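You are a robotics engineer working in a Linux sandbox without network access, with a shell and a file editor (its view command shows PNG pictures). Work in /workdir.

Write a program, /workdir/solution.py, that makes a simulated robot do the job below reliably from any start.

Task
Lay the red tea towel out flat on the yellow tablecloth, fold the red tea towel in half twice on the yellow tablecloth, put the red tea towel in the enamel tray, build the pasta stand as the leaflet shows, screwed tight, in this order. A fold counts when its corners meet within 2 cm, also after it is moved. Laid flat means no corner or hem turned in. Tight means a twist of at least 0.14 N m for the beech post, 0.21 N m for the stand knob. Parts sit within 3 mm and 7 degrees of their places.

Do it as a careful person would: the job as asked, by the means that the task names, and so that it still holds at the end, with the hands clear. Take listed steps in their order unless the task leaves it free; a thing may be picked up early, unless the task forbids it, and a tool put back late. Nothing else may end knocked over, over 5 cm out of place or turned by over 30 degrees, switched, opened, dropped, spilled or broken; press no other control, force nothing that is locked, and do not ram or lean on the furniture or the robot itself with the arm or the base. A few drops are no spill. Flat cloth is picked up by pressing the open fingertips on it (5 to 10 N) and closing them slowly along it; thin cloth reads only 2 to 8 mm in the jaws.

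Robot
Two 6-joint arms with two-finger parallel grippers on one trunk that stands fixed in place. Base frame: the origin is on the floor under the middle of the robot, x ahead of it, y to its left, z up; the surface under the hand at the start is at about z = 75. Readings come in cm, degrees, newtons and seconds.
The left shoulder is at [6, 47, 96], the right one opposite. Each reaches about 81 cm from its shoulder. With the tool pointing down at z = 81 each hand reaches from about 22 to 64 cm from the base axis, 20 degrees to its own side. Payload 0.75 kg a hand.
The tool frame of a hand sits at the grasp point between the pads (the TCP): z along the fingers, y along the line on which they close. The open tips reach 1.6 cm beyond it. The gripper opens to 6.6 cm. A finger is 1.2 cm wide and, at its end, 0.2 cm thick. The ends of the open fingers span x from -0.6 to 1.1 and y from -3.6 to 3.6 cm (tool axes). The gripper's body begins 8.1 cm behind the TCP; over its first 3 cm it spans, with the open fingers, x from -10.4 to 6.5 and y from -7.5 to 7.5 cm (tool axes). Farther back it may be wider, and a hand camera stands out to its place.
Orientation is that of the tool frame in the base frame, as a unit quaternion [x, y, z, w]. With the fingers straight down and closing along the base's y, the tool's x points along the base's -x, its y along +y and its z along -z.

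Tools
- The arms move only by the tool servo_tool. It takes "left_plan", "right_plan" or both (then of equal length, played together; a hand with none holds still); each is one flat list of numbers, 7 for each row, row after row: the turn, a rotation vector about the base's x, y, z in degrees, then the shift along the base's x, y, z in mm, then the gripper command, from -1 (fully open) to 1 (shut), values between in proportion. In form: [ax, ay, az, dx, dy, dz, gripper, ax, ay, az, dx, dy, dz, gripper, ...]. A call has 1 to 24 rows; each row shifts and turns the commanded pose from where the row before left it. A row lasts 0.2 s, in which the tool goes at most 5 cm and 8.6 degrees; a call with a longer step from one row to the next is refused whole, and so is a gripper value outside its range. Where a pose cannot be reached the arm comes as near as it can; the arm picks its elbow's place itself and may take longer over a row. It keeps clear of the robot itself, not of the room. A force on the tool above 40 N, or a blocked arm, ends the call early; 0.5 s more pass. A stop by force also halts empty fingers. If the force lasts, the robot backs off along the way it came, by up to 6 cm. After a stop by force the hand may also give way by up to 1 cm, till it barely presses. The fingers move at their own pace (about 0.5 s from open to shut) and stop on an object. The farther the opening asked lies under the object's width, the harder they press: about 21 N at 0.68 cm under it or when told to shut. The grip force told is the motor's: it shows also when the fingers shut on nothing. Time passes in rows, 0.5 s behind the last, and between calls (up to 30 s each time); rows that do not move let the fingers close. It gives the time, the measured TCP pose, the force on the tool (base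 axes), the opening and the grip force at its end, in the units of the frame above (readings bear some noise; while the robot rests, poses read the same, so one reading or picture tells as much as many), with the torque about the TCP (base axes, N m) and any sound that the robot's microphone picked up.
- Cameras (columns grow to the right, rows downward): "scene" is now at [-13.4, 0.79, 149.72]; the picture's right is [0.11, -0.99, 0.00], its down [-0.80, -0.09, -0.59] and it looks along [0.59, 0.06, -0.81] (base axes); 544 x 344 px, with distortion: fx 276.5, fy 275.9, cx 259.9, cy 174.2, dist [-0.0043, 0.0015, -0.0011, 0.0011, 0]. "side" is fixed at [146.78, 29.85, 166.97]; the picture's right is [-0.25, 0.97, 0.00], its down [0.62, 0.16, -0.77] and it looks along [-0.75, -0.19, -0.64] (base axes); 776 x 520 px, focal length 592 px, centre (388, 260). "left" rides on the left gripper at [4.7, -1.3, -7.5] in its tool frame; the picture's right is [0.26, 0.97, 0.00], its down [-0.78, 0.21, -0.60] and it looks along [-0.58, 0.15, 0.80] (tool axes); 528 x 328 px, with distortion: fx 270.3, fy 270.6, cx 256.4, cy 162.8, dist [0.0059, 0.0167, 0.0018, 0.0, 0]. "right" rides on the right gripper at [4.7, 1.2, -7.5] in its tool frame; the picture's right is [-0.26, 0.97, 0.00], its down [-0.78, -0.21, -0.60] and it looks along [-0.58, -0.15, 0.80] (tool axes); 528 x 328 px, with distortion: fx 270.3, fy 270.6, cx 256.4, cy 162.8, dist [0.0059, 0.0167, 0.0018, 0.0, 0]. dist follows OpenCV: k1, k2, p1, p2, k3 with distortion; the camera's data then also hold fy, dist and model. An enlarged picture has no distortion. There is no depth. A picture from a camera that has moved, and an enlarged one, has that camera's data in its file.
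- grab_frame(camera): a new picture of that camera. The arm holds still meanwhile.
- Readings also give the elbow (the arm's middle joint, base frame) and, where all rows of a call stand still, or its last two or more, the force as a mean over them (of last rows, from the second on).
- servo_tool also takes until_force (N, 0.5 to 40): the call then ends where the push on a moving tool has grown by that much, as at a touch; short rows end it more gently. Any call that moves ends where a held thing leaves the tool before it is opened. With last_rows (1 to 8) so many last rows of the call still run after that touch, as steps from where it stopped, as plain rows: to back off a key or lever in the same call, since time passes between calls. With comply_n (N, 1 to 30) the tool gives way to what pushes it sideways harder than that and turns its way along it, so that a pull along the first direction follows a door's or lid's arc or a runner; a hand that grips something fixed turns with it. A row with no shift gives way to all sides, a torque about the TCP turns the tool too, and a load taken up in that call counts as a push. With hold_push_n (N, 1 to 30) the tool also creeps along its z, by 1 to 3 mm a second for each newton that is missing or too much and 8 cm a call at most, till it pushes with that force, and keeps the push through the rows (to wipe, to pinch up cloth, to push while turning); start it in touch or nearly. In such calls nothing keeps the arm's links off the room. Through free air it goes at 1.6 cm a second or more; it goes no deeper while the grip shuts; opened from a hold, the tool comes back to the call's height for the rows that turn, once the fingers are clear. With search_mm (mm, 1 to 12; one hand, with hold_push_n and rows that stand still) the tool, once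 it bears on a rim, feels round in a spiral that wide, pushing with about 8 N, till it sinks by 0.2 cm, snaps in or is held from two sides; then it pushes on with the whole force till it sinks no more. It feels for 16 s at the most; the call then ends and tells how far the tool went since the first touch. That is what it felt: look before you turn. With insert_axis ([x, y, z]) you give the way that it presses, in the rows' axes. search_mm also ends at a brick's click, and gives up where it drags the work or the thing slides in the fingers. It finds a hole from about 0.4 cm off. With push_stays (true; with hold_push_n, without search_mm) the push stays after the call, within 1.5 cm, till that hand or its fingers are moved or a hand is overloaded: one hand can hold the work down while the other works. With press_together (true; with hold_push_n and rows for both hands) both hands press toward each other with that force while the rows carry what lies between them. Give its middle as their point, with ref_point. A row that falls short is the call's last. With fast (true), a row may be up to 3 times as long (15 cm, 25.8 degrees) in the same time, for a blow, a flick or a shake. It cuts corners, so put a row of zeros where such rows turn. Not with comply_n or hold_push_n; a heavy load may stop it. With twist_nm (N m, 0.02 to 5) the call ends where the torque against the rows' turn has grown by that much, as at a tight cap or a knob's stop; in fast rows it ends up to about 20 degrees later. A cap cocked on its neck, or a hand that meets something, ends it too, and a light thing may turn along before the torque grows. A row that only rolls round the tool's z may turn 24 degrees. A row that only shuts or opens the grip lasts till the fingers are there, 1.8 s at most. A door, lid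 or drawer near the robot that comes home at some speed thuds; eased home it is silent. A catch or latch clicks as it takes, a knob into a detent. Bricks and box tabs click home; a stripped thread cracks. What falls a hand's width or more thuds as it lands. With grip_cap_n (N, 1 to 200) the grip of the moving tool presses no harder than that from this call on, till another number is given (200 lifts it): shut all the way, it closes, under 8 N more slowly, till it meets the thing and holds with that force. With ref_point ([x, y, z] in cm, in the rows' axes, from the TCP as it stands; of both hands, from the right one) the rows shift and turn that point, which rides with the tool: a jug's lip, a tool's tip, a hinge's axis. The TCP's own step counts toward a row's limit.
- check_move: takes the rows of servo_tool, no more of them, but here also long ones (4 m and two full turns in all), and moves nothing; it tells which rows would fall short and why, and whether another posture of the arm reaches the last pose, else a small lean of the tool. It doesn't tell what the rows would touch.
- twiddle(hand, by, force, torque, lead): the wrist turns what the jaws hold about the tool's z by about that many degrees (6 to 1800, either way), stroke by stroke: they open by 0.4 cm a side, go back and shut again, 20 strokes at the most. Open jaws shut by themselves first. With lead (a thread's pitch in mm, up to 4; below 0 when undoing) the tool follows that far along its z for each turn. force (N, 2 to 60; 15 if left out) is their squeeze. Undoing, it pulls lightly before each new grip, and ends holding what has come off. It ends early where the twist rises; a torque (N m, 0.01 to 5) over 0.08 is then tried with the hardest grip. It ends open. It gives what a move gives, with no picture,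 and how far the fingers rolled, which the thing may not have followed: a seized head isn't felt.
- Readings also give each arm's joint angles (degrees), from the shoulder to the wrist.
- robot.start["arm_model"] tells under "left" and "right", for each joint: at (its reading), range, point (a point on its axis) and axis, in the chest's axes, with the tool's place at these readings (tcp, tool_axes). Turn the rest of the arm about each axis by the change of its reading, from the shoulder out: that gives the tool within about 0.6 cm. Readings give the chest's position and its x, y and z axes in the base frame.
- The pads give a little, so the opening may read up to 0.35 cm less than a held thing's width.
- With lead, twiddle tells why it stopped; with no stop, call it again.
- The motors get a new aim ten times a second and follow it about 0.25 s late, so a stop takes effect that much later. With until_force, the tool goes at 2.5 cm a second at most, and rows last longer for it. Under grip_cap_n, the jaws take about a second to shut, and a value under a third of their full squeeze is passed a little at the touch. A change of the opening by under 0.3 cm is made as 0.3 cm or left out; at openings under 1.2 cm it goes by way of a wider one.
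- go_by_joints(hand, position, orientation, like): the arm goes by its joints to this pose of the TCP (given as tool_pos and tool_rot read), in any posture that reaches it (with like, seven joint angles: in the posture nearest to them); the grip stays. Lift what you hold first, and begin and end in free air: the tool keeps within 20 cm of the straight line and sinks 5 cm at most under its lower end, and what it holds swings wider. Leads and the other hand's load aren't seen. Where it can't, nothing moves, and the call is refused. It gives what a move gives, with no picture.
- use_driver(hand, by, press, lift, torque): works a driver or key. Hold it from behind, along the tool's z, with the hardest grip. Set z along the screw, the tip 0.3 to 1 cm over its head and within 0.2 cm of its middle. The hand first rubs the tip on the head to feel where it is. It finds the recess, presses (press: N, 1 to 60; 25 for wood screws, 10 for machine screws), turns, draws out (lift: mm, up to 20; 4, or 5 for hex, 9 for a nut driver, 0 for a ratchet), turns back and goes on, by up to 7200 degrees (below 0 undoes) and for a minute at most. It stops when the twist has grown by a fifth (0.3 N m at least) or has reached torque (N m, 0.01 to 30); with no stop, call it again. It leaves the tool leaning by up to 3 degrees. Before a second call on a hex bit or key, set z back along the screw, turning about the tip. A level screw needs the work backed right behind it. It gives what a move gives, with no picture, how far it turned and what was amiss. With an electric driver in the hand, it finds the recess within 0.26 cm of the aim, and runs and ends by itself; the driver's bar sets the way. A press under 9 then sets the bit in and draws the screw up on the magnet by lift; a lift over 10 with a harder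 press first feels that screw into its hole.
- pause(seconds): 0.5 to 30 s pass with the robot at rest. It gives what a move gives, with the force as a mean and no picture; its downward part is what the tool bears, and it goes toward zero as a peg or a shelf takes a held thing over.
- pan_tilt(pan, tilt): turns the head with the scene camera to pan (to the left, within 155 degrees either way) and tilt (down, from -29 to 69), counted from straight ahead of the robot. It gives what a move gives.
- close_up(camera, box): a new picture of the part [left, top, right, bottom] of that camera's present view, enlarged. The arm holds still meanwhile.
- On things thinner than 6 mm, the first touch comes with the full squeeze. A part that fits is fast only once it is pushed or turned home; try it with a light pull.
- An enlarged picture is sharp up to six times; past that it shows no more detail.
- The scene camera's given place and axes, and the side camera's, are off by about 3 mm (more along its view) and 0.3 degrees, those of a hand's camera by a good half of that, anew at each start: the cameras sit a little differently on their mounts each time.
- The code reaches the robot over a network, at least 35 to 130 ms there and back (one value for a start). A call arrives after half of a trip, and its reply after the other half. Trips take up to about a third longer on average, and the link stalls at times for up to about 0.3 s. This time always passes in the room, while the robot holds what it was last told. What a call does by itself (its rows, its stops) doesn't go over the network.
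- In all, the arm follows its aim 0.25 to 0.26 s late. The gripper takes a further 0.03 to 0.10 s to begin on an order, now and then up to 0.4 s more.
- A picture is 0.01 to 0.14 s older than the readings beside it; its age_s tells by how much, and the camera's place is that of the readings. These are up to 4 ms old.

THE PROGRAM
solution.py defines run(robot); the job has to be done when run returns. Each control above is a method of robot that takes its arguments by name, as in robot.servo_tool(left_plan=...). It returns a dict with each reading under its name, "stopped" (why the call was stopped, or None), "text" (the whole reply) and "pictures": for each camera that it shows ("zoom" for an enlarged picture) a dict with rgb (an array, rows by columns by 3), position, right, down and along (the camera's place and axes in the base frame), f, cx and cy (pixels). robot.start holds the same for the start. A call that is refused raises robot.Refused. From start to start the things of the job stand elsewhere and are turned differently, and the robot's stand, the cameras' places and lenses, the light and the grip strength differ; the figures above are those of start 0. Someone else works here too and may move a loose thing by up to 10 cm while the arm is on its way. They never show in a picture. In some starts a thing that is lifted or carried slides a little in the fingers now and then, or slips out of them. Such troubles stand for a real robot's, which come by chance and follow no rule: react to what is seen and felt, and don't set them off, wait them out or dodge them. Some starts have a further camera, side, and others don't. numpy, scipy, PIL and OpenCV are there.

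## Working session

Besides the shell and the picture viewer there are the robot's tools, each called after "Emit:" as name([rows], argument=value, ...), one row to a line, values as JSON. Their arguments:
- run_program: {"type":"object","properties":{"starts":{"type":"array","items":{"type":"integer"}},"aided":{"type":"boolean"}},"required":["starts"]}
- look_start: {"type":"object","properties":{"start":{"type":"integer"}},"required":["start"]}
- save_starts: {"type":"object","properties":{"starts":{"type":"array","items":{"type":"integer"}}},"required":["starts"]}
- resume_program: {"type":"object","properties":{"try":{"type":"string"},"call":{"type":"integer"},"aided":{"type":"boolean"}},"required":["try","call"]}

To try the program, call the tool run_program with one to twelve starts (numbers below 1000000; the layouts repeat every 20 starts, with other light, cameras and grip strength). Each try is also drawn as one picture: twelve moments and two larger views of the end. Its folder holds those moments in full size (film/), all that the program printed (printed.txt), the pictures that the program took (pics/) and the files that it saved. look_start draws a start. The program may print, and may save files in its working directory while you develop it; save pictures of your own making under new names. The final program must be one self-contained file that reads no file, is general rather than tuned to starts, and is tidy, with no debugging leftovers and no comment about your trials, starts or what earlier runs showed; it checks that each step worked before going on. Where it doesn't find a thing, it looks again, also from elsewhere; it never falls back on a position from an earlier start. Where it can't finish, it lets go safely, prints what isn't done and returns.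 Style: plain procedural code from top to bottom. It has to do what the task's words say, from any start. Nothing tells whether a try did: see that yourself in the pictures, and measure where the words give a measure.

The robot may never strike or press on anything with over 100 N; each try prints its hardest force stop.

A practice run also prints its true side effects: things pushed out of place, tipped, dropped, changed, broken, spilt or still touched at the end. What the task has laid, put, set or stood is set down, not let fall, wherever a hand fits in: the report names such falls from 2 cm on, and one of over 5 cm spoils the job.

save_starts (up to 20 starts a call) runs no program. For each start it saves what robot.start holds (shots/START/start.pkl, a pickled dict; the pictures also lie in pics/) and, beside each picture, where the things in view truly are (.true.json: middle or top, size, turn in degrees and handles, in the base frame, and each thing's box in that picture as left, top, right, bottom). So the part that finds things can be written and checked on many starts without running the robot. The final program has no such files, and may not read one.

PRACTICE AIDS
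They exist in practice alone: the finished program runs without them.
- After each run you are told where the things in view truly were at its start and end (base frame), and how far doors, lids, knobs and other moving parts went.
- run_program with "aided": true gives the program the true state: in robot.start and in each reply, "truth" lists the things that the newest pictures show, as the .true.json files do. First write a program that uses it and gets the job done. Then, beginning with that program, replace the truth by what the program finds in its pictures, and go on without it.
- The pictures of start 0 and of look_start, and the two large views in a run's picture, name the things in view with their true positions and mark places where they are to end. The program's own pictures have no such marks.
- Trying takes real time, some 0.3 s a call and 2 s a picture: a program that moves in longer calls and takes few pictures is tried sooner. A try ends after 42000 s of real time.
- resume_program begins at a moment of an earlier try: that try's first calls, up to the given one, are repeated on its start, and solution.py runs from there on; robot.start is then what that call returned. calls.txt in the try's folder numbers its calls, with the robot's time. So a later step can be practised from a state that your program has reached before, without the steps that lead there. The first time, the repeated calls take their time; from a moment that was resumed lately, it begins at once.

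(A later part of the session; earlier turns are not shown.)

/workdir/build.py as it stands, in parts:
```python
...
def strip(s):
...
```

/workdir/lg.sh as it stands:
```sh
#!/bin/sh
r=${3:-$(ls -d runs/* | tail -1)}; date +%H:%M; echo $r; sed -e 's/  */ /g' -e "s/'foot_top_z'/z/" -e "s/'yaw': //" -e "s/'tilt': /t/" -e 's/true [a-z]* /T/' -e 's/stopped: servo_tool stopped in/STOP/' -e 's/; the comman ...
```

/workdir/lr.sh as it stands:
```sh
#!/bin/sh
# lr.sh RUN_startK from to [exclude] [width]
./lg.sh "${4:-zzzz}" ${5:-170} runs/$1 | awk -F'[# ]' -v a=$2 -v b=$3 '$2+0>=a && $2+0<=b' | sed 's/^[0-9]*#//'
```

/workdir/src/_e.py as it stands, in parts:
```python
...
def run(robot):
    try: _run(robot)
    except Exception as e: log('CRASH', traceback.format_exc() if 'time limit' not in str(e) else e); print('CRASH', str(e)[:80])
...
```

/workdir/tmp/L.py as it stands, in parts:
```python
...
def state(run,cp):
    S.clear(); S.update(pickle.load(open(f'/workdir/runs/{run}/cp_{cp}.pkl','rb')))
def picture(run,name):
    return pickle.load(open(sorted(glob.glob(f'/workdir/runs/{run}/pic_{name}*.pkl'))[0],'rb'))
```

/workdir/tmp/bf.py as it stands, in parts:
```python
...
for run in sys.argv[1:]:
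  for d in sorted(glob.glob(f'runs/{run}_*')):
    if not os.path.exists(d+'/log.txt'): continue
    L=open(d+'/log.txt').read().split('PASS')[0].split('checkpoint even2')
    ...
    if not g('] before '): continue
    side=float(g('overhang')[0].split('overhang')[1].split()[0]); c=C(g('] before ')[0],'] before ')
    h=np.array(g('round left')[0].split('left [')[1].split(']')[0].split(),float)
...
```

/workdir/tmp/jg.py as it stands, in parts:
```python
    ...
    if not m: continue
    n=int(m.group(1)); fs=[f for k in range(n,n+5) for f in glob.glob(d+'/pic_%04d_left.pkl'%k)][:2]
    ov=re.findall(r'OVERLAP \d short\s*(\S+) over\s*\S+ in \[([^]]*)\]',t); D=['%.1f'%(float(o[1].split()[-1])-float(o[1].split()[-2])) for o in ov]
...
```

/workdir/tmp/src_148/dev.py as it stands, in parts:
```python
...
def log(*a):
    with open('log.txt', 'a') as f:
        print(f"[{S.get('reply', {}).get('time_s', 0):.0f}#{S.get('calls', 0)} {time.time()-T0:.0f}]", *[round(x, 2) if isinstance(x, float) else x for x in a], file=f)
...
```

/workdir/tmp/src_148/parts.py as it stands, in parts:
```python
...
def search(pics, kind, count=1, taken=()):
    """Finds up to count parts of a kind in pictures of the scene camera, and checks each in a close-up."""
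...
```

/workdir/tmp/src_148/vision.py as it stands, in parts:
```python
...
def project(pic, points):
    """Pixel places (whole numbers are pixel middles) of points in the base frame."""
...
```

View /workdir/tmp/m.png

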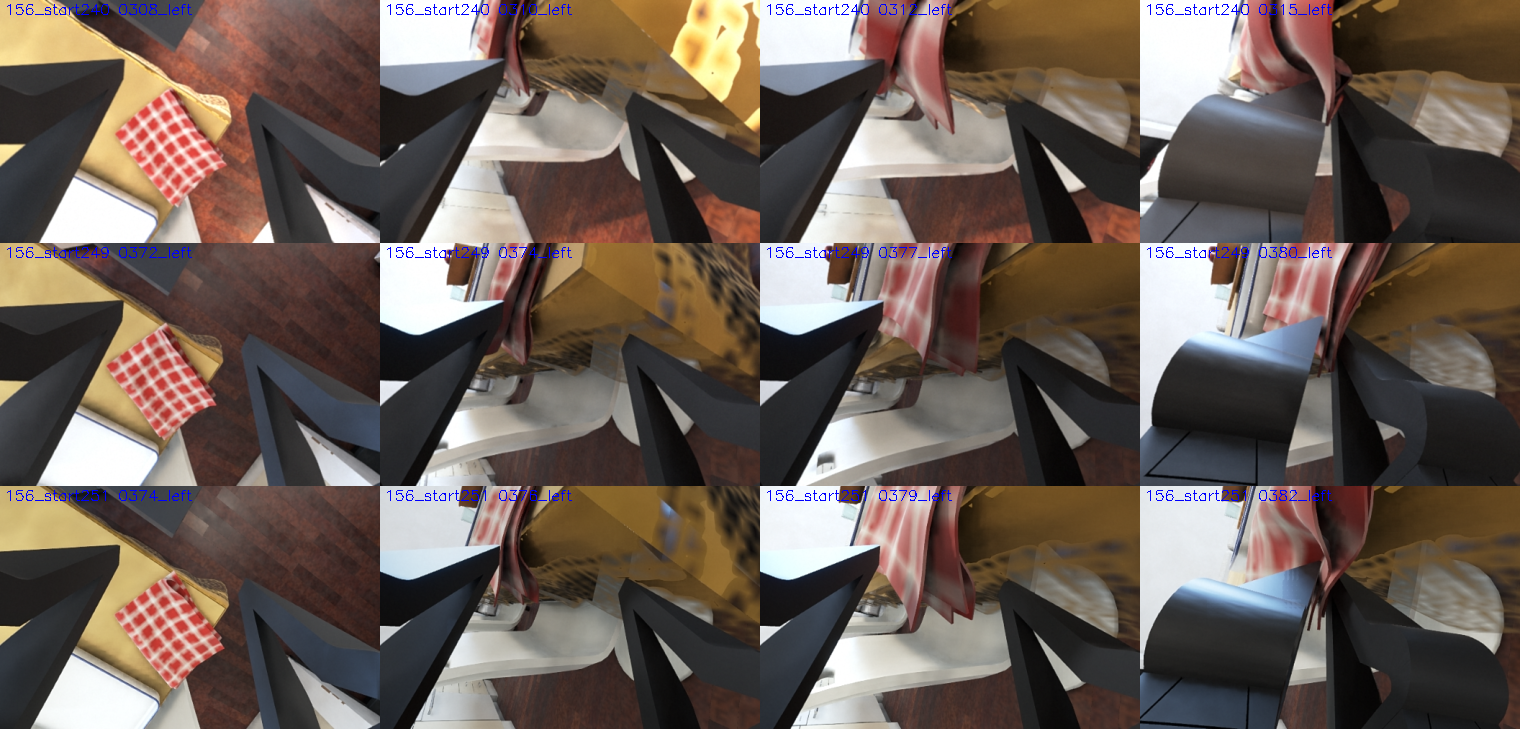

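```bash
cd /workdir && grep -n "def step_in" -A14 src/cloth.py; grep -n "def table_map" -A32 src/cloth.py; grep -n "^AREA\|^CELL" src/*.py; cat tmp/L.py | tail -12; cat > tmp/se.py <<'E'
from L import *
import glob,re
ims=[]
for d in sorted(glob.glob('../runs/156_*')+glob.glob('../runs/153_*')):
    try: l=[l for l in open(d+'/log.txt') if 'overhang' in l][0]
    except: continue
    n=int(re.search(r'#(\d+)',l).group(1)); run=d[8:]; state(run,'even2')
    f=[k for k in range(n,n-6,-1) if glob.glob(d+'/pic_%04d_left.pkl'%k)][0]
    pic=picture(run,'%04d'%f); true=75.6+{6:-5,10:-5,17:-5,18:5}.get(int(run[-3:])%20,0)
    g=np.array([[(x,y,75) for x in np.arange(20,50,.15)] for y in np.arange(true+4,true-4,-.07)])
    px=project(pic,g.reshape(-1,3)).reshape(g.shape[:2]+(2,)).astype(np.float32)
    im=cv2.remap(np.ascontiguousarray(pic['rgb'][...,::-1]).astype(np.uint8),px[...,0],px[...,1],1); im[57,::8]=(255,0,0)
    cv2.putText(im,run[-3:]+' %.1f'%(float(l.split('overhang')[1].split()[0])-true),(4,108),0,.45,(255,0,0)); ims.append(im)
print(pic['eye'])
while len(ims)%6: ims.append(ims[0]*0)
cv2.imwrite('m.png',np.vstack([np.hstack(ims[i:i+6]) for i in range(0,len(ims),6)]))
E
cd tmp; python3 se.py
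```

```text
126:def step_in(m, tint, axis, box):
127-    """Where along that axis within the box a tint rises the most."""
128-    seen = cv2.erode((m["shown"] & ~m["towel"]).astype(np.uint8), disc(1.0)) > 0
129-    (top, left), (bottom, right) = cells(box).astype(int)
130-    steps = (cv2.Sobel(cv2.GaussianBlur(tint, (0, 0), 1.5), -1, axis, 1 - axis) * seen)[top:bottom, left:right]
131-    return box[0][axis] + CELL * np.argmax(steps.mean(1 - axis))
132-
133-
134-def free_area(m):
135-    """Where the table begins along x, and where the board with the stand's parts ends along y."""
136-    _, bluer, lighter = m["tints"]
137-    return step_in(m, lighter, 0, ((17, 8), (30, 60))) + 0.3, step_in(m, lighter / 3 - bluer, 1, ((30, -1), (56, 20))) + 0.3
138-
139-
140-def tray_in(pic):
42:def table_map(pic, z=TABLE + 0.2):
43-    """Maps of where the picture shows the towel, the part of it between its red stripes, and the bare tablecloth."""
44-    rgb, _, shown = top_view(pic, z, CELL, AREA)
45-    redder, bluer, lighter = tints(rgb, shown)
46-    red = shown & (redder > 0.3) & (bluer > 0.12) & (lighter > -1.1)
47-    checks = largest(cv2.morphologyEx(red.astype(np.uint8), cv2.MORPH_CLOSE, disc(1.3)))
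48-    towel = core = np.zeros_like(red)
49-    if len(checks) > 40:
50-        core = filled(checks, red)
51-        near = cv2.dilate(core.astype(np.uint8), disc(1.8)) > 0
52-        usual = np.median(bluer[core])
53-        glare = np.interp(rgb[..., 1], (222, 245), (0, 0.1))
54-        pale = (bluer > 0.55 * usual + glare) & (bluer < usual + 0.09) & (lighter > -0.33)
55-        towel = filled(largest(cv2.morphologyEx((core | near & pale).astype(np.uint8), cv2.MORPH_OPEN, disc(0.2))), red)
56-    bare = shown & (abs(redder) < 0.2) & (bluer < 0.13 + 0.25 * np.minimum(lighter, 0))
57-    return dict(towel=towel, checks=core, bare=bare, shown=shown, tints=(redder, bluer, lighter))
58-
59-
60-def four_corners(outline):
61-    """The four points of an outline that span the most of it, counter-clockwise from above."""
62-    hull = outline[ConvexHull(outline).vertices].astype(float)
63-    gap = hull[None] - hull[:, None]
64-    side = gap[:, :, None, 0] * gap[:, None, :, 1] - gap[:, :, None, 1] * gap[:, None, :, 0]
65-    a, c = np.unravel_index(np.argmax(side.max(2) - side.min(2)), side.shape[:2])
66-    return hull[[a, side[a, c].argmin(), c, side[a, c].argmax()]]
67-
68-
69-def open_corner(m, where):
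70-    """Where the four corners of the twice folded towel are, judged by its creases, and the bearing of its stripes; where is the map of it."""
71-    points, red = places(np.argwhere(where)), m["tints"][0][where]
72-    yaw = max(range(25, 115), key=lambda yaw: abs((red - red.mean()) @ np.exp(2j * np.pi / STRIPE * points @ rot(yaw * UP))).sum())
73-    creases = np.percentile(points @ rot(yaw * UP), 4, axis=0)
74-    return rot(yaw * UP) @ (creases + vec(TOWEL[0] / 2 - 1.2, TOWEL[1] / 2 - 1.2, 0)), yaw
src/cloth.py:5:AREA, CELL = ((16, 80), (-2, 88)), 0.2
import sys,pickle,glob,numpy as np,cv2
sys.path.append('/workdir/tmp'); import u
ns=u.lib('core','vision','parts','cloth','towel','stand'); ns['log']=lambda *a:None
np.set_printoptions(precision=2,suppress=True,linewidth=200)
globals().update({k:v for k,v in ns.items() if not k.startswith('__')})
def state(run,cp):
    S.clear(); S.update(pickle.load(open(f'/workdir/runs/{run}/cp_{cp}.pkl','rb')))
def picture(run,name):
    return pickle.load(open(sorted(glob.glob(f'/workdir/runs/{run}/pic_{name}*.pkl'))[0],'rb'))Traceback (most recent call last):
  File "/workdir/tmp/se.py", line 7, in <module>
    n=int(re.search(r'#(\d+)',l).group(1)); run=d[8:]; state(run,'even2')
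                                                       ~~~~~^^^^^^^^^^^^^
  File "/workdir/tmp/L.py", line 7, in state
    S.clear(); S.update(pickle.load(open(f'/workdir/runs/{run}/cp_{cp}.pkl','rb')))
                                    ~~~~^^^^^^^^^^^^^^^^^^^^^^^^^^^^^^^^^^^^^^^^^
FileNotFoundError: [Errno 2] No such file or directory: '/workdir/runs/153_start184/cp_even2.pkl'
```

View /workdir/tmp/m.png

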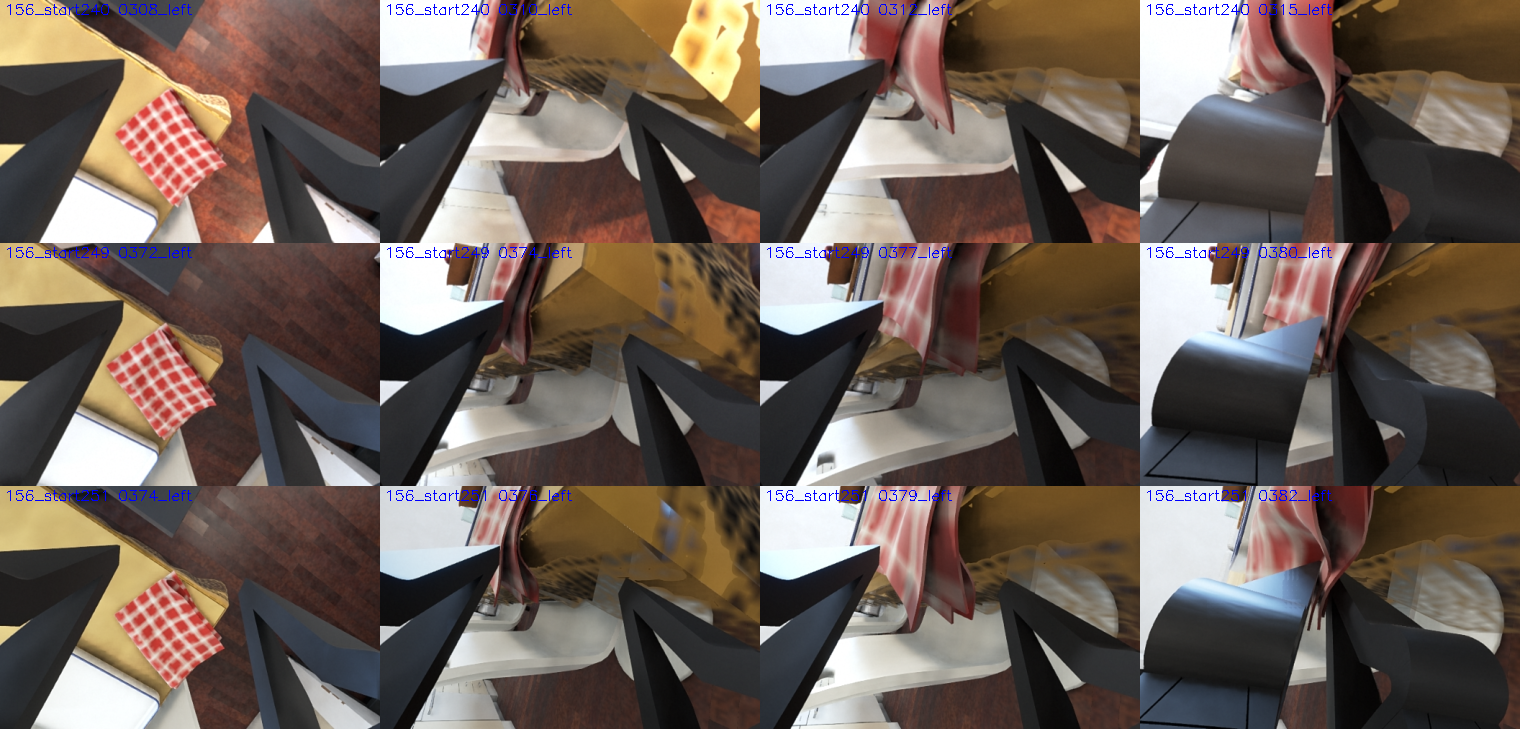

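```bash
cd /workdir/tmp && rm m.png; sed -i "s/state(run,'even2')/state(run,'cal')/" se.py && python3 se.py
```

```text
[ 19.65  61.03 110.87]
```

View /workdir/tmp/m.png

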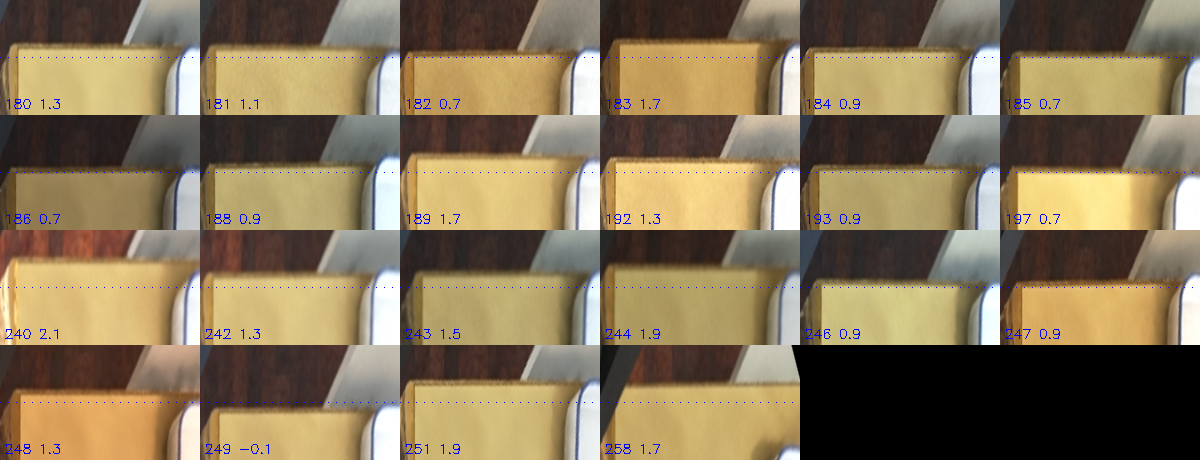

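```bash
cd /workdir && grep -n "def attempt" -A14 src/core.py; cat > tmp/fm.py <<'E'
# fm.py RUNS: failure messages per start
import sys,glob,re,os,itertools
for run in sys.argv[1:]:
  for d in sorted(glob.glob(f'runs/{run}_*')):
    if not os.path.exists(d+'/log.txt'): continue
    o=[]
    for l in open(d+'/log.txt'):
        m=re.search(r'checkpoint (flat|fold1|fold2|in|screwed|rod3)$',l.strip())
        if m: o.append(m.group(1).upper())
        m=re.search(r'#(\d+) \d+\] (?:RETRY|AGAIN|again|retry|FAILED|failed|PASS failed|attempt)\s*(.*)',l)
        if m: o.append(m.group(2).replace('the towel ','').replace('the ','').replace('lay_flat does not lie flat','nf')[:46])
        if 'PASS' in l and os.environ.get('P'): break
    print(d.split('start')[1],'; '.join(k+('x%d'%n if (n:=len(list(g)))>1 else '') for k,g in itertools.groupby(o)))
E
P=1 python3 tmp/fm.py 152 153 155 156 | grep -v "FOLD2; IN$"
```

```text
34:def attempt(step, *args, tries=3):
35-    """Does a step, and begins it again if it fails."""
36-    for _ in range(tries - 1):
37-        try:
38-            return step(*args)
39-        except Failed as problem:
40-            print(f"Trying again: {problem}.")
41-            log('AGAIN', problem)
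42-    return step(*args)
43-
44-
45-# ---------------------------------------------------------------- geometry
46-
47-def vec(*a):
48-    return np.array(a, float)
143 does not lie flat; FLAT; FOLD1; is not where both hands reach it; does not lie evenlyx2
145 does not lie flatx4; FLAT; FOLD1; FOLD2
146 does not lie flatx2; FLAT; FOLD1; FOLD2; IN; is not in tray
148 does not lie flat; FLAT; is not where both hands reach it; does not lie evenlyx2
149 FLAT; FOLD1; is not where both hands reach it; does not lie evenlyx2
171 FLAT; FOLD1; FOLD2; hand did not get hold of towel's cornersx3
183 FLAT; FOLD1; FOLD2; IN; corners do not meet in tray
184 does not lie flatx4; a hand did not get hold of towel; does not lie flatx2
186 does not lie flat; FLAT; FOLD1; FOLD2; IN; is not in tray
189 does not lie flat; FLAT; FOLD1; FOLD2; towel's corners do not stand out over table's ; IN
192 FLAT; FOLD1; FOLD2; IN; is not in tray
200 tray did not come along; does not lie flat; FLAT; FOLD1; FOLD2; is not folded evenlyx3
201 FLAT; FOLD1; FOLD2; towel's corners do not stand out over table's x2; IN
204 does not lie flat; FLAT; FOLD1; FOLD2; towel's corners do not stand out over table's x3
205 does not lie flat; FLAT; FOLD1; FOLD2; towel's corners do not stand out over table's ; hand did not get hold of towel's corners; towel's corners do not stand out over table's 
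210 does not lie flatx2; FLAT; FOLD1; FOLD2; towel's edge is not to be seenx3
218 does not lie flatx2; FLAT; FOLD1; right arm does not reach [39.0, 15.0, 77.0]; is not to be seenx4
238 does not lie flatx2; FLAT; FOLD1; FOLD2; is not folded evenly
241 does not lie flat; a hand did not get hold of towelx2; an arm was stopped on its way; a hand did not get hold of towel
243 FLAT; FOLD1; FOLD2; IN; corners do not meet in tray
245 FLAT; FOLD1; FOLD2; is not folded evenly
258 does not lie flatx2; FLAT; FOLD1; FOLD2; left arm does not reach [47.0, 68.0, 79.0]; towel's corners do not stand out over table's x2
```

```bash
cd /workdir && grep -E "AGAIN|flat\?|stopped|pinched|PASS|ROPE" runs/156_start241/log.txt | cut -c1-150; cat tmp/nl.py | head -14; python3 - <<'E'
import re,glob
for r in ('156_start241','153_start184'):
    o=[]
    for l in open(f'/workdir/runs/{r}/log.txt'):
        if 'PASS' in l: break
        if 'AGAIN' in l:
            n=int(re.search(r'#(\d+)',l).group(1)); o.append(next(f'{r}:%04d_scene'%k for k in range(n,n+20) if glob.glob(f'/workdir/runs/{r}/pic_%04d_scene.pkl'%k)))
    print(*o[:5],file=open('/workdir/tmp/l.txt','a' if '184' in r else 'w'))
E
python3 tmp/nl.py 5 0.17 18,64,6,50 $(cat tmp/l.txt)
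```

```text
[110#60 159] flat? [ 0.24 11.54  6.43 11.38] [0.24 0.91 0.35 0.35] 0.5
[138#77 222]     pinched left [31.8 30.  75.1] t0.59 o0.28 F[-2.9  1.1  3.9] right [30.8 16.3 75.5] t-0.56 o0.4 F[-2.6 -0.8  8.1]
[180#103 331] AGAIN the towel does not lie flat
[192#111 365]   stopped: servo_tool stopped in row 7 (left hand): the held thing left the tool; the commanded pose is now the measured one
[197#113 380] AGAIN a hand did not get hold of the towel
[211#122 416] AGAIN a hand did not get hold of the towel
[213#123 420]   stopped: servo_tool stopped in row 4 (left hand): the held thing left the tool; the commanded pose is now the measured one
[213#123 420] AGAIN an arm was stopped on its way
[229#131 458] PASS failed a hand did not get hold of the towel
[231#132 461]   stopped: servo_tool stopped in row 4 (left hand): the held thing left the tool; the commanded pose is now the measured one
[252#143 489] AGAIN the tray did not come along
[263#152 505] FAILED an arm was stopped on its way
# top views with a 5 cm grid: nl.py COLS CELL x0,x1,y0,y1 run:name ...
import sys,pickle,glob,numpy as np,cv2
import os; os.path.exists("/workdir/tmp/m.png") and os.remove("/workdir/tmp/m.png")
ns={};exec(open('/workdir/src/core.py').read()+open('/workdir/src/vision.py').read()+open('/workdir/src/parts.py').read(),ns)
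ims=[];cols=int(sys.argv[1]);cell=float(sys.argv[2]);x0,x1,y0,y1=eval(sys.argv[3])
for a in sys.argv[4:]:
    r,n=a.split(':');f=sorted(glob.glob(f'/workdir/runs/{r}*/pic_*{n}.pkl'))[0];p=pickle.load(open(f,'rb'))
    rgb=ns['top_view'](p,75.2,cell,((x0,x1),(y0,y1)))[0]
    im=np.ascontiguousarray(rgb[::-1,::-1,::-1]).astype(np.uint8);cv2.putText(im,a,(30,14),0,.5,(255,0,0))
    for x in range((x0//5+1)*5,x1,5):
        cv2.putText(im,str(x),(0,int((x1-x)/cell)+4),0,.35,(0,0,0))
        for y in range((y0//5+1)*5,y1,5): cv2.circle(im,(int((y1-y)/cell),int((x1-x)/cell)),1,(255,0,0),-1)
    for y in range((y0//5+1)*5,y1,5): cv2.putText(im,str(y),(int((y1-y)/cell)-6,im.shape[0]-3),0,.35,(0,200,0))
    ims.append(im)
```

View /workdir/tmp/m.png

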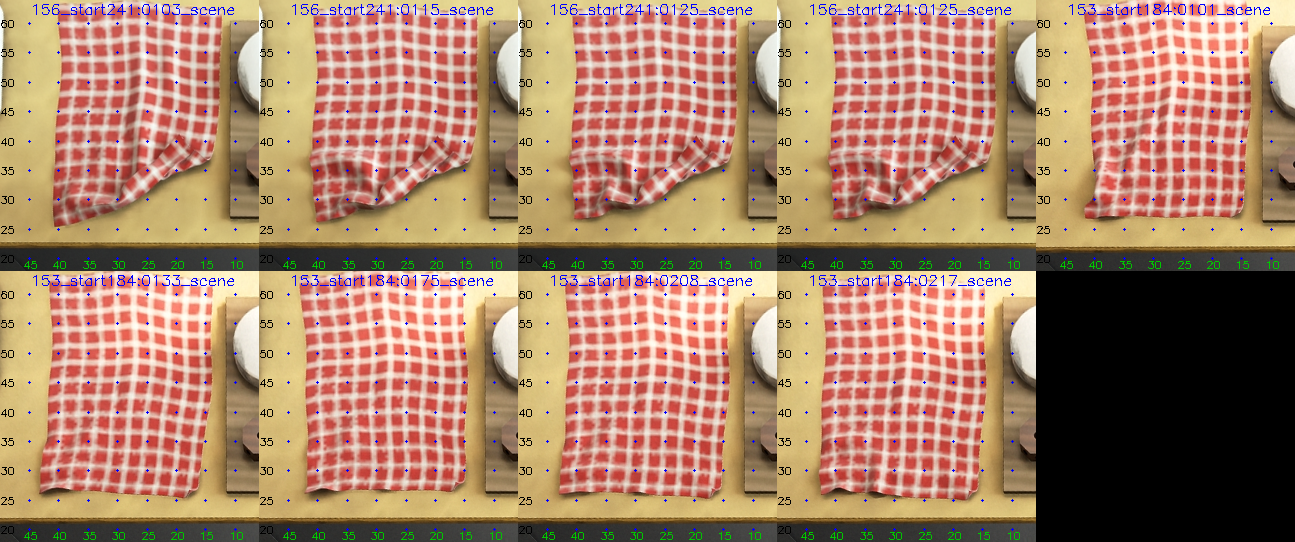

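```bash
cd /workdir && ./lr.sh 156_start241 77 152 "spread\|exact" 150 | grep -v "spread\|exact\|rim" | head -60; grep -n "def travel" -A32 src/core.py; grep -n "def carry" -A14 src/core.py;  grep -n "def rise" -A10 src/core.py
```

```text
77 bear left [31.8 30. 75.1] t0.59 o0.28 F[-2.9 1.1 3.9] right [30.8 16.3 75.5] t-0.56 o0.4 F[-2.6 -0.8 8.1]
77 pinched left [31.8 30. 75.1] t0.59 o0.28 F[-2.9 1.1 3.9] right [30.8 16.3 75.5] t-0.56 o0.4 F[-2.6 -0.8 8.1]
91 hang left [25. 33.5 112.5] t0.07 o0.28 F[-1.1 -2.1 -5.2] right [26. 14.3 112.1] t-14.96 o0.32 F[3.7 15.9 5.1]
91 hang 26.3 12.1 112.4 | 25.5 15.4 80.2 | 28.1 41.5 82.6 | 25.2 33.0 112.8 | open 0.09 top 115.5 
95 seen 28.2 17.1 76.5 | 53.0 13.2 75.1 | 53.9 41.0 75.1 | 22.4 37.4 74.9 | open 0.85 top 76.9 seen (27.4 13.9) (52.7 12.9) (53.5 40.6) (21.8 40.5
97 vacated 0.0
99 bear left [51.8 26.7 75.1] t0.12 o0.0 F[0.5 0.3 5.3] right [25.2 -12.1 92.3] t-0.61 o4.96 F[3.3 5.7 -0.9]
100 stroked left [61.5 26.4 75.2] t-0.38 o0.0 F[-11.5 3. 6.] right [25.2 -12.1 92.3] t-0.61 o4.96 F[3.3 5.6 -0.8]
103 seen 37.7 17.1 76.5 | 62.4 12.8 75.1 | 63.4 40.6 75.1 | 25.6 41.2 75.2 | open 0.89 top 77.0 seen (37.0 14.0) (62.2 12.1) (62.9 40.2) (24.8 41.
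103 AGAIN the towel does not lie flat
104 seen 37.7 17.1 76.5 | 62.4 12.8 75.1 | 63.4 40.6 75.1 | 25.6 41.2 75.2 | open 0.89 top 77.0 seen (37.0 14.0) (62.1 12.2) (62.9 40.2) (24.8 41.
106 vacated 0.0
108 bear left [30. 37.3 75.] t-0.87 o4.36 F[-0.6 -0.2 15.9] right [25.2 -12.1 92.3] t-0.61 o4.96 F[3. 5.8 -0.4]
109 bear left [29.4 37.5 75.] t0.90 o4.32 F[-1.2 1. 5.2] right [25.2 -12.1 92.3] t-0.61 o4.96 F[3.2 6.2 -0.8]
110 bear left [29.8 37.4 75.] t-0.36 o4.36 F[-1.8 0.5 14.8] right [25.2 -12.1 92.3] t-0.61 o4.96 F[3.2 5.8 -0.6]
110 pressed left [29.8 37.4 75.] t-0.36 o4.36 F[-1.8 0.5 14.8] right [25.2 -12.1 92.3] t-0.61 o4.96 F[3.2 5.8 -0.6]
111 STOP row 7 (left hand): the held thing left the tool
111 bear left [30.6 36.7 75.] t0.10 o1.2 F[2.7 -1.1 7.5] right [25.2 -12.1 92.3] t-0.56 o4.96 F[0.6 -0.8 0.2]
112 bear left [30.6 36.7 75.] t0.10 o1.2 F[-2.2 1.4 10.] right [25.2 -12.1 92.3] t-0.56 o4.96 F[-0.8 -0.3 -0.1]
113 bear left [30.6 36.7 75.] t0.32 o0.0 F[1.1 0.2 6.] right [25.2 -12. 92.2] t-0.56 o0.0 F[1.4 2.3 1.4]
113 AGAIN a hand did not get hold of the towel
115 seen 37.5 17.1 76.5 | 62.0 13.6 75.1 | 62.5 41.2 75.1 | 26.2 40.5 75.5 | open 0.86 top 77.0 seen (36.2 14.3) (61.7 12.8) (61.9 40.6) (26.4 39.
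117 vacated 0.0
119 bear left [30.9 37.3 75.] t-0.44 o4.52 F[0.1 -0.7 11.] right [25.2 -12. 92.2] t-0.56 o0.0 F[1.6 3. 1.4]
120 bear left [30.7 37.3 75.] t-0.17 o4.4 F[1.2 -0.8 11.5] right [25.2 -12. 92.2] t-0.56 o0.0 F[1.3 2.9 2.1]
120 pressed left [30.7 37.3 75.] t-0.17 o4.4 F[1.2 -0.8 11.5] right [25.2 -12. 92.2] t-0.56 o0.0 F[1.3 2.9 2.1]
121 bear left [32. 36.7 75.] t0.56 o1.8 F[-1.3 1.2 6.] right [25.2 -12. 92.2] t-0.51 o0.0 F[1.9 1.8 0.9]
122 bear left [31.9 36.6 75.] t0.53 o0.0 F[-1.3 0.7 6.9] right [25.3 -12. 92.] t-0.60 o0.0 F[1. 1.9 2.2]
122 AGAIN a hand did not get hold of the towel
123 STOP row 4 (left hand): the held thing left the tool
123 AGAIN an arm was stopped on its way
125 seen 37.5 17.2 76.5 | 62.0 13.6 75.1 | 62.5 41.2 75.1 | 26.7 40.8 75.6 | open 0.86 top 77.0 seen (36.5 14.1) (61.7 12.8) (61.9 40.7) (27.0 40.
127 vacated 0.0
129 bear left [30.9 37.2 75.] t-0.02 o4.48 F[-0. -0.2 9.6] right [25.2 -12. 91.9] t-0.55 o0.0 F[-0.5 0.2 0.1]
129 pressed left [30.9 37.2 75.] t-0.02 o4.48 F[-0. -0.2 9.6] right [25.2 -12. 91.9] t-0.55 o0.0 F[-0.5 0.2 0.1]
130 bear left [32. 36.3 75.] t0.41 o2.12 F[-4.7 2.8 9.2] right [25.2 -12. 91.9] t-0.55 o0.0 F[-0.3 0.5 0.7]
131 bear left [32. 36.3 75.] t0.63 o0.0 F[-2.7 1.3 4.6] right [25.3 -11.9 90.4] t-0.66 o0.0 F[0.4 0.9 2.5]
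131 PASS failed a hand did not get hold of the towel
132 STOP row 4 (left hand): the held thing left the tool
134 tray (array([53.6, 61.8, 75.]), np.float64(88.2))
136 vacated 0.0
143 tray (array([41.72, 52.4 , 75.]), np.float64(16.2))
143 AGAIN the tray did not come along
144 tray (array([41.72, 52.4 , 75.]), np.float64(16.2))
146 vacated 0.0
152 tray (array([39.4, 52. , 75.]), np.float64(2.4))
152 FAILED an arm was stopped on its way
152 checkpoint failed
352:def travel(goals, height=0.0, step=4.5, opening=None, **options):
353-    """Takes the tools through free air, at height or above, to their poses, {hand: (p, R)}."""
354-    openings = None if opening is None else dict.fromkeys(goals, opening)
355-    reply = together({hand: route(hand, p, R, height, step) for hand, (p, R) in goals.items()}, openings, **options)
356-    need(not reply["stopped"], "an arm was stopped on its way")
357-
358-
359-def rise(hands, height, step=4.0, **options):
360-    return together({hand: column(hand, S["q"][hand], height, step) for hand in hands}, **options)
361-
362-
363-def settle(hand, p, R, within=0.06, point=ORIGIN, tries=6, along=ORIGIN):
364-    """Brings the tool, and most exactly its point (tool axes), to the pose against the joints' friction; errors along matter less."""
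365-    scale = LEVEL - 0.75 * np.outer(along, along)
366-    for _ in range(tries):
367-        here, axes, J = actual(hand, S["q"][hand])
368-        off, turned = p + R @ point - here - axes @ point, rotvec(R @ axes.T)
369-        if norm(scale @ off) < within and norm(turned) < 0.6 + 3 * within:
370-            return True
371-        if norm(off) > 0.8 or norm(turned) > 2:
372-            move(hand, p, R, step=0.8)
373-            continue
374-        J = np.vstack([scale @ (J[:3] + np.radians(np.cross(J[3:].T, axes @ point)).T), 0.06 * J[3:]])
375-        wanted, best = np.r_[scale @ off, 0.06 * turned], None
376-        for choice in range(1, 64):
377-            used = np.array([choice >> j & 1 for j in range(6)], bool)
378-            step = np.zeros(6)
379-            step[used] = np.linalg.lstsq(J[:, used], wanted, rcond=None)[0]
380-            doubt = 0.04 + np.maximum(0.14 - abs(step), 0) + 0.08 * abs(np.sign(step) * PLAY - S["slack"][hand])
381-            cost = norm(J @ step - wanted) ** 2 + norm(doubt * used * np.linalg.norm(J, axis=0)) ** 2
382-            if best is None or cost < best[0]:
383-                best = cost, step
384-        follow({hand: [S["q"][hand] + best[1]]})
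290:def carry(paths, step=2.5, least=0.08, **options):
291-    """Takes what the hands hold along their paths, and tells whether they still hold it."""
292-    ways = lines(paths, step)
293-    for _ in range(4):
294-        stopped = follow(ways, **options)["stopped"]
295-        if not stopped or min(S["opening"][hand] for hand in ways) < least:
296-            break
297-        done = int(np.argmin(sum(np.linalg.norm(np.array(way) - S["q"][hand], axis=1) for hand, way in ways.items())))
298-        ways = {hand: way[min(done + 1, len(way) - 1):] for hand, way in ways.items()}
299-    return min(S["opening"][hand] for hand in ways) >= least
300-
301-
302-def straight(hand, poses, step=3.0):
303-    return lines({hand: poses}, step)[hand]
304-
359:def rise(hands, height, step=4.0, **options):
360-    return together({hand: column(hand, S["q"][hand], height, step) for hand in hands}, **options)
361-
362-
363-def settle(hand, p, R, within=0.06, point=ORIGIN, tries=6, along=ORIGIN):
364-    """Brings the tool, and most exactly its point (tool axes), to the pose against the joints' friction; errors along matter less."""
365-    scale = LEVEL - 0.75 * np.outer(along, along)
366-    for _ in range(tries):
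367-        here, axes, J = actual(hand, S["q"][hand])
368-        off, turned = p + R @ point - here - axes @ point, rotvec(R @ axes.T)
369-        if norm(scale @ off) < within and norm(turned) < 0.6 + 3 * within:
```

```bash
cd /workdir && cat tmp/g2.py | head -30; python3 tmp/g2.py 152 153 155 156 | cut -c1-170
```

```text
import sys,glob,re,os,numpy as np
f=lambda s:np.array([float(x) for x in s.replace('|',' ').split()])
for run in sys.argv[1:]:
  for d in sorted(glob.glob(f'runs/{run}_*')):
    t=open(d+'/log.txt').read().split('PASS')[0]
    if 'checkpoint drawn2' not in t or 'checkpoint even1' not in t: continue
    t=t.split('checkpoint even1')[1]; a,b=t.split('checkpoint drawn2')[:2]
    seen=f(re.findall(r'\] seen (.*?) open',a)[-1]).reshape(4,3)
    pl=f(re.findall(r'planned \[([^]]*)\]',a)[-1]); eo=re.findall(r'edge off left (\S+)',a)[-1]
    L=lambda n,s:(lambda m:(f(m[0]),float(m[1]),float(m[2])))(re.findall(n+r' left \[([^]]*)\] t(\S+) o(\S+)',s)[-1])
    pr,sh,pi,dr=L('pressed',a),L('shut',a),L('pinched',a),L('drawn',b)
    pin=f(re.findall(r'\] pinched (\d.*?) open',a)[-1]).reshape(4,3); D=f(re.findall(r'\] drawn (\d.*?) open',b)[0]).reshape(4,3)
    m=re.search(r'OVERLAP 2 short\s*(\S+) over\s*(\S+) in \[([^]]*)\] side \[([^]]*)\] z \[([^]]*)\] (W\S+)',b)
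    res=''
    if m: i,s,z=f(m[3]),f(m[4]),f(m[5]); res='c1 %.1f D %.1f lat %.1f z3 %.1f'%(i[1]-i[0],i[3]-i[2],s[2]-s[3],z[3]-z[0])
    sl=(pl[2]-pl[0])/(pl[3]-pl[1]); bite=[seen[k,0]-sl*(seen[k,1]-pr[0][1])-(pr[0][0]-pr[2]/2) for k in (2,3)]
    v=lambda x:'(%4.1f %3.1f %4.1f)'%tuple(x)
    print(d.split('start')[1],'bite %.1f %.1f z2 %.1f t%.1f'%(*bite,seen[2,2]-75,sh[1]),'o %.2f %.2f %.2f'%(sh[2],pi[2],dr[2]),'drawn',v(D[2]-dr[0]),v(D[3]-dr[0]),'01 %.1f'%(D[1,0]-D[0,0]),'|',res)
140 bite 4.2 4.5 z2 0.9 t0.6 o 0.67 0.62 0.61 drawn ( 2.0 3.3  0.9) ( 1.7 4.8  0.1) 01 0.2 | c1 0.3 D 1.7 lat 1.5 z3 1.9
141 bite 4.7 5.1 z2 0.6 t0.6 o 0.60 0.49 0.47 drawn ( 2.0 3.0  0.8) ( 2.0 4.4  0.3) 01 0.0 | c1 0.1 D 1.4 lat 1.7 z3 1.0
142 bite 4.2 4.1 z2 0.8 t1.0 o 0.65 0.62 0.62 drawn ( 1.4 2.4  0.5) ( 1.0 3.4 -0.2) 01 0.1 | c1 0.2 D 1.5 lat 1.2 z3 -0.2
144 bite 3.3 3.8 z2 1.0 t0.7 o 0.40 0.36 0.36 drawn (-0.8 2.8  3.5) ( 0.4 3.3  0.1) 01 0.0 | c1 0.2 D 3.2 lat 0.7 z3 2.1
145 bite 2.4 4.4 z2 1.1 t0.5 o 0.33 0.22 0.22 drawn (-1.3 2.6  1.2) ( 0.0 -0.3  0.5) 01 -0.4 | c1 0.0 D 0.8 lat -2.7 z3 1.4
146 bite 4.6 4.3 z2 0.7 t1.1 o 0.75 0.29 0.29 drawn ( 0.6 2.5  0.1) (-0.5 3.1 -1.0) 01 0.4 | c1 0.6 D 2.5 lat 1.8 z3 0.3
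147 bite 4.6 4.3 z2 1.1 t0.9 o 0.74 0.46 0.46 drawn ( 1.5 2.1  0.9) ( 1.3 3.7  0.2) 01 0.0 | c1 0.1 D 1.4 lat 1.5 z3 -0.3
170 bite 5.0 5.1 z2 0.8 t0.3 o 0.29 0.29 0.29 drawn ( 0.7 3.1  3.4) ( 1.0 2.8  3.0) 01 -0.2 | c1 -0.1 D 2.1 lat 1.2 z3 0.3
171 bite 4.1 3.6 z2 0.7 t0.8 o 0.89 0.33 0.33 drawn ( 0.1 2.1  0.1) (-0.1 2.5  1.0) 01 0.5 | c1 0.3 D 1.3 lat 1.2 z3 0.5
180 bite 4.2 4.6 z2 0.8 t0.7 o 1.05 0.32 0.32 drawn ( 0.0 2.4  3.6) ( 1.3 3.1  0.1) 01 -0.3 | c1 -0.2 D 2.0 lat 1.1 z3 2.2
181 bite 4.2 4.5 z2 0.6 t0.4 o 1.13 0.38 0.38 drawn (-0.2 2.6  3.7) ( 0.4 3.8  0.2) 01 0.0 | c1 0.1 D 1.5 lat 1.2 z3 1.6
182 bite 4.8 4.9 z2 0.7 t1.0 o 0.67 0.42 0.42 drawn ( 2.1 2.5  1.1) ( 2.1 3.9  0.8) 01 0.2 | c1 0.2 D 1.0 lat 1.4 z3 0.6
183 bite 4.4 4.7 z2 0.6 t0.6 o 0.66 0.51 0.48 drawn ( 1.9 2.7  0.7) ( 1.7 3.9  0.2) 01 0.2 | c1 0.2 D 1.6 lat 1.7 z3 1.0
185 bite 3.6 4.2 z2 1.2 t0.8 o 0.76 0.51 0.49 drawn ( 1.5 2.1  1.5) ( 1.0 3.7 -0.2) 01 0.3 | c1 0.3 D 1.6 lat 1.3 z3 1.9
186 bite 3.9 4.5 z2 0.9 t0.8 o 0.91 0.91 0.91 drawn ( 1.2 2.7  3.0) ( 0.9 2.6  1.3) 01 0.4 | c1 0.3 D 1.1 lat -1.7 z3 1.9
188 bite 4.8 4.6 z2 0.8 t0.9 o 0.66 0.33 0.31 drawn ( 0.9 2.3  0.6) ( 0.5 2.5  1.6) 01 0.2 | c1 0.3 D 0.9 lat 1.3 z3 0.3
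189 bite 4.1 4.8 z2 0.7 t0.8 o 1.04 0.29 0.29 drawn ( 0.2 2.0  3.4) ( 1.1 3.8  0.0) 01 0.0 | c1 0.2 D 2.0 lat 1.9 z3 1.5
192 bite 4.4 4.9 z2 0.6 t0.8 o 0.48 0.35 0.35 drawn ( 0.2 2.9  3.7) ( 1.5 3.7  0.6) 01 0.0 | c1 0.1 D 0.3 lat 0.6 z3 1.7
193 bite 4.4 4.2 z2 0.7 t0.6 o 0.72 0.64 0.64 drawn ( 1.4 2.6  0.9) ( 1.4 3.8  0.2) 01 0.1 | c1 0.2 D 1.5 lat 1.8 z3 -0.1
197 bite 4.6 4.6 z2 0.8 t0.7 o 0.85 0.64 0.63 drawn ( 1.9 3.2  0.5) ( 1.3 4.1 -0.4) 01 0.1 | c1 0.1 D 2.1 lat 1.2 z3 1.7
200 bite 3.1 3.5 z2 0.8 t0.6 o 0.50 0.27 0.27 drawn ( 0.4 2.5  1.6) ( 0.8 3.7  1.4) 01 1.1 | c1 1.2 D 2.3 lat 2.0 z3 0.1
201 bite 3.4 4.5 z2 0.8 t0.9 o 0.28 0.28 0.28 drawn (-0.4 2.3  3.4) ( 0.4 3.3  0.0) 01 0.0 | c1 0.1 D 1.4 lat 1.2 z3 1.4
202 bite 4.1 4.1 z2 0.8 t0.8 o 0.76 0.72 0.72 drawn ( 1.3 3.0  0.8) ( 1.0 4.0  0.3) 01 0.2 | c1 0.2 D 1.2 lat 1.0 z3 0.9
203 bite 4.3 4.8 z2 0.6 t0.7 o 1.12 0.32 0.32 drawn (-0.2 2.7  3.5) ( 1.1 4.1  0.2) 01 0.1 | c1 0.2 D 1.0 lat 1.5 z3 1.5
204 bite 4.6 4.7 z2 0.6 t0.9 o 0.65 0.60 0.60 drawn ( 1.6 1.9  0.7) ( 1.4 3.2 -0.2) 01 -0.5 | c1 -0.1 D 0.9 lat 1.2 z3 1.5
205 bite 4.8 5.2 z2 0.8 t0.5 o 1.10 0.26 0.26 drawn ( 1.4 2.0  3.9) ( 2.8 2.5  1.6) 01 0.3 | c1 0.2 D 0.9 lat 1.5 z3 1.2
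206 bite 3.1 3.7 z2 0.7 t0.6 o 0.38 0.36 0.31 drawn ( 0.1 2.5  0.2) ( 0.1 4.0  0.5) 01 1.1 | c1 1.1 D 2.1 lat 2.3 z3 1.1
207 bite 4.3 2.8 z2 0.9 t0.7 o 1.04 1.08 1.08 drawn ( 0.8 1.9  2.7) ( 5.1 -7.1 -9.1) 01 2.4 | c1 2.6 D 3.8 lat -0.1 z3 0.2
210 bite 3.2 3.8 z2 1.0 t1.2 o 0.51 0.43 0.32 drawn ( 1.0 1.6  0.6) (-0.1 3.1  0.1) 01 0.2 | c1 0.1 D 4.0 lat 1.9 z3 0.2
211 bite 3.9 4.0 z2 0.8 t0.8 o 1.03 0.28 0.28 drawn ( 0.1 2.7  3.5) ( 1.2 4.0  0.4) 01 -0.2 | c1 -0.1 D 0.6 lat 1.1 z3 0.5
218 bite 4.4 4.2 z2 0.6 t0.5 o 0.84 0.80 0.30 drawn ( 0.2 1.6  1.1) (-0.2 2.9  0.1) 01 0.2 | 
238 bite 3.1 4.0 z2 0.8 t0.4 o 0.47 0.22 0.22 drawn ( 0.2 0.9  1.8) ( 9.6 -3.1 -9.3) 01 0.3 | 
240 bite 4.6 4.8 z2 0.6 t0.8 o 1.13 1.05 1.01 drawn (-0.5 2.3  3.3) ( 1.4 3.5  0.1) 01 0.2 | c1 0.5 D 2.3 lat 0.7 z3 1.9
242 bite 4.8 5.0 z2 0.6 t0.8 o 0.44 0.42 0.42 drawn ( 2.1 2.3  0.7) ( 2.1 3.4  0.5) 01 0.0 | c1 0.1 D 0.6 lat 1.3 z3 0.6
243 bite 4.4 4.4 z2 0.6 t-0.2 o 0.72 0.65 0.65 drawn ( 0.6 2.8  1.4) ( 2.3 3.8  1.1) 01 1.7 | c1 1.7 D 2.2 lat 1.7 z3 1.0
244 bite 5.3 5.7 z2 0.8 t0.9 o 0.83 0.62 0.62 drawn ( 1.8 2.4  2.2) ( 1.6 3.8  0.9) 01 0.3 | c1 0.2 D 1.9 lat 1.0 z3 -0.2
245 bite 2.8 4.3 z2 0.7 t0.9 o 0.26 0.24 0.24 drawn ( 0.0 1.7  3.4) ( 1.7 3.5  2.1) 01 0.4 | 
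246 bite 4.8 5.0 z2 0.8 t0.7 o 0.78 0.61 0.61 drawn ( 0.7 2.8  0.5) ( 0.9 3.6 -0.2) 01 0.0 | c1 0.2 D 2.2 lat 1.6 z3 2.3
247 bite 3.7 3.9 z2 0.6 t0.4 o 0.84 0.81 0.81 drawn ( 1.7 3.4  1.8) ( 1.6 3.9  0.2) 01 0.0 | c1 0.2 D 1.1 lat 1.0 z3 1.0
248 bite 3.9 4.6 z2 0.6 t0.6 o 1.12 1.05 1.04 drawn ( 0.8 2.1  2.3) ( 9.4 -2.9 -9.0) 01 1.0 | c1 1.3 D 3.8 lat 2.0 z3 1.7
249 bite 4.8 4.7 z2 0.8 t0.4 o 0.70 0.70 0.68 drawn ( 1.8 3.4  0.3) ( 1.4 4.1 -0.3) 01 0.2 | c1 0.2 D 1.7 lat 0.7 z3 1.4
251 bite 5.1 5.2 z2 0.7 t0.9 o 0.66 0.61 0.61 drawn ( 2.2 2.6  0.8) ( 1.9 3.8  0.1) 01 0.2 | c1 0.2 D 1.2 lat 1.2 z3 1.3
258 bite 5.1 5.2 z2 0.6 t0.3 o 0.68 0.46 0.46 drawn ( 2.2 2.2  0.7) ( 2.0 3.5  0.2) 01 0.3 | c1 0.4 D 1.6 lat 1.5 z3 1.4
```

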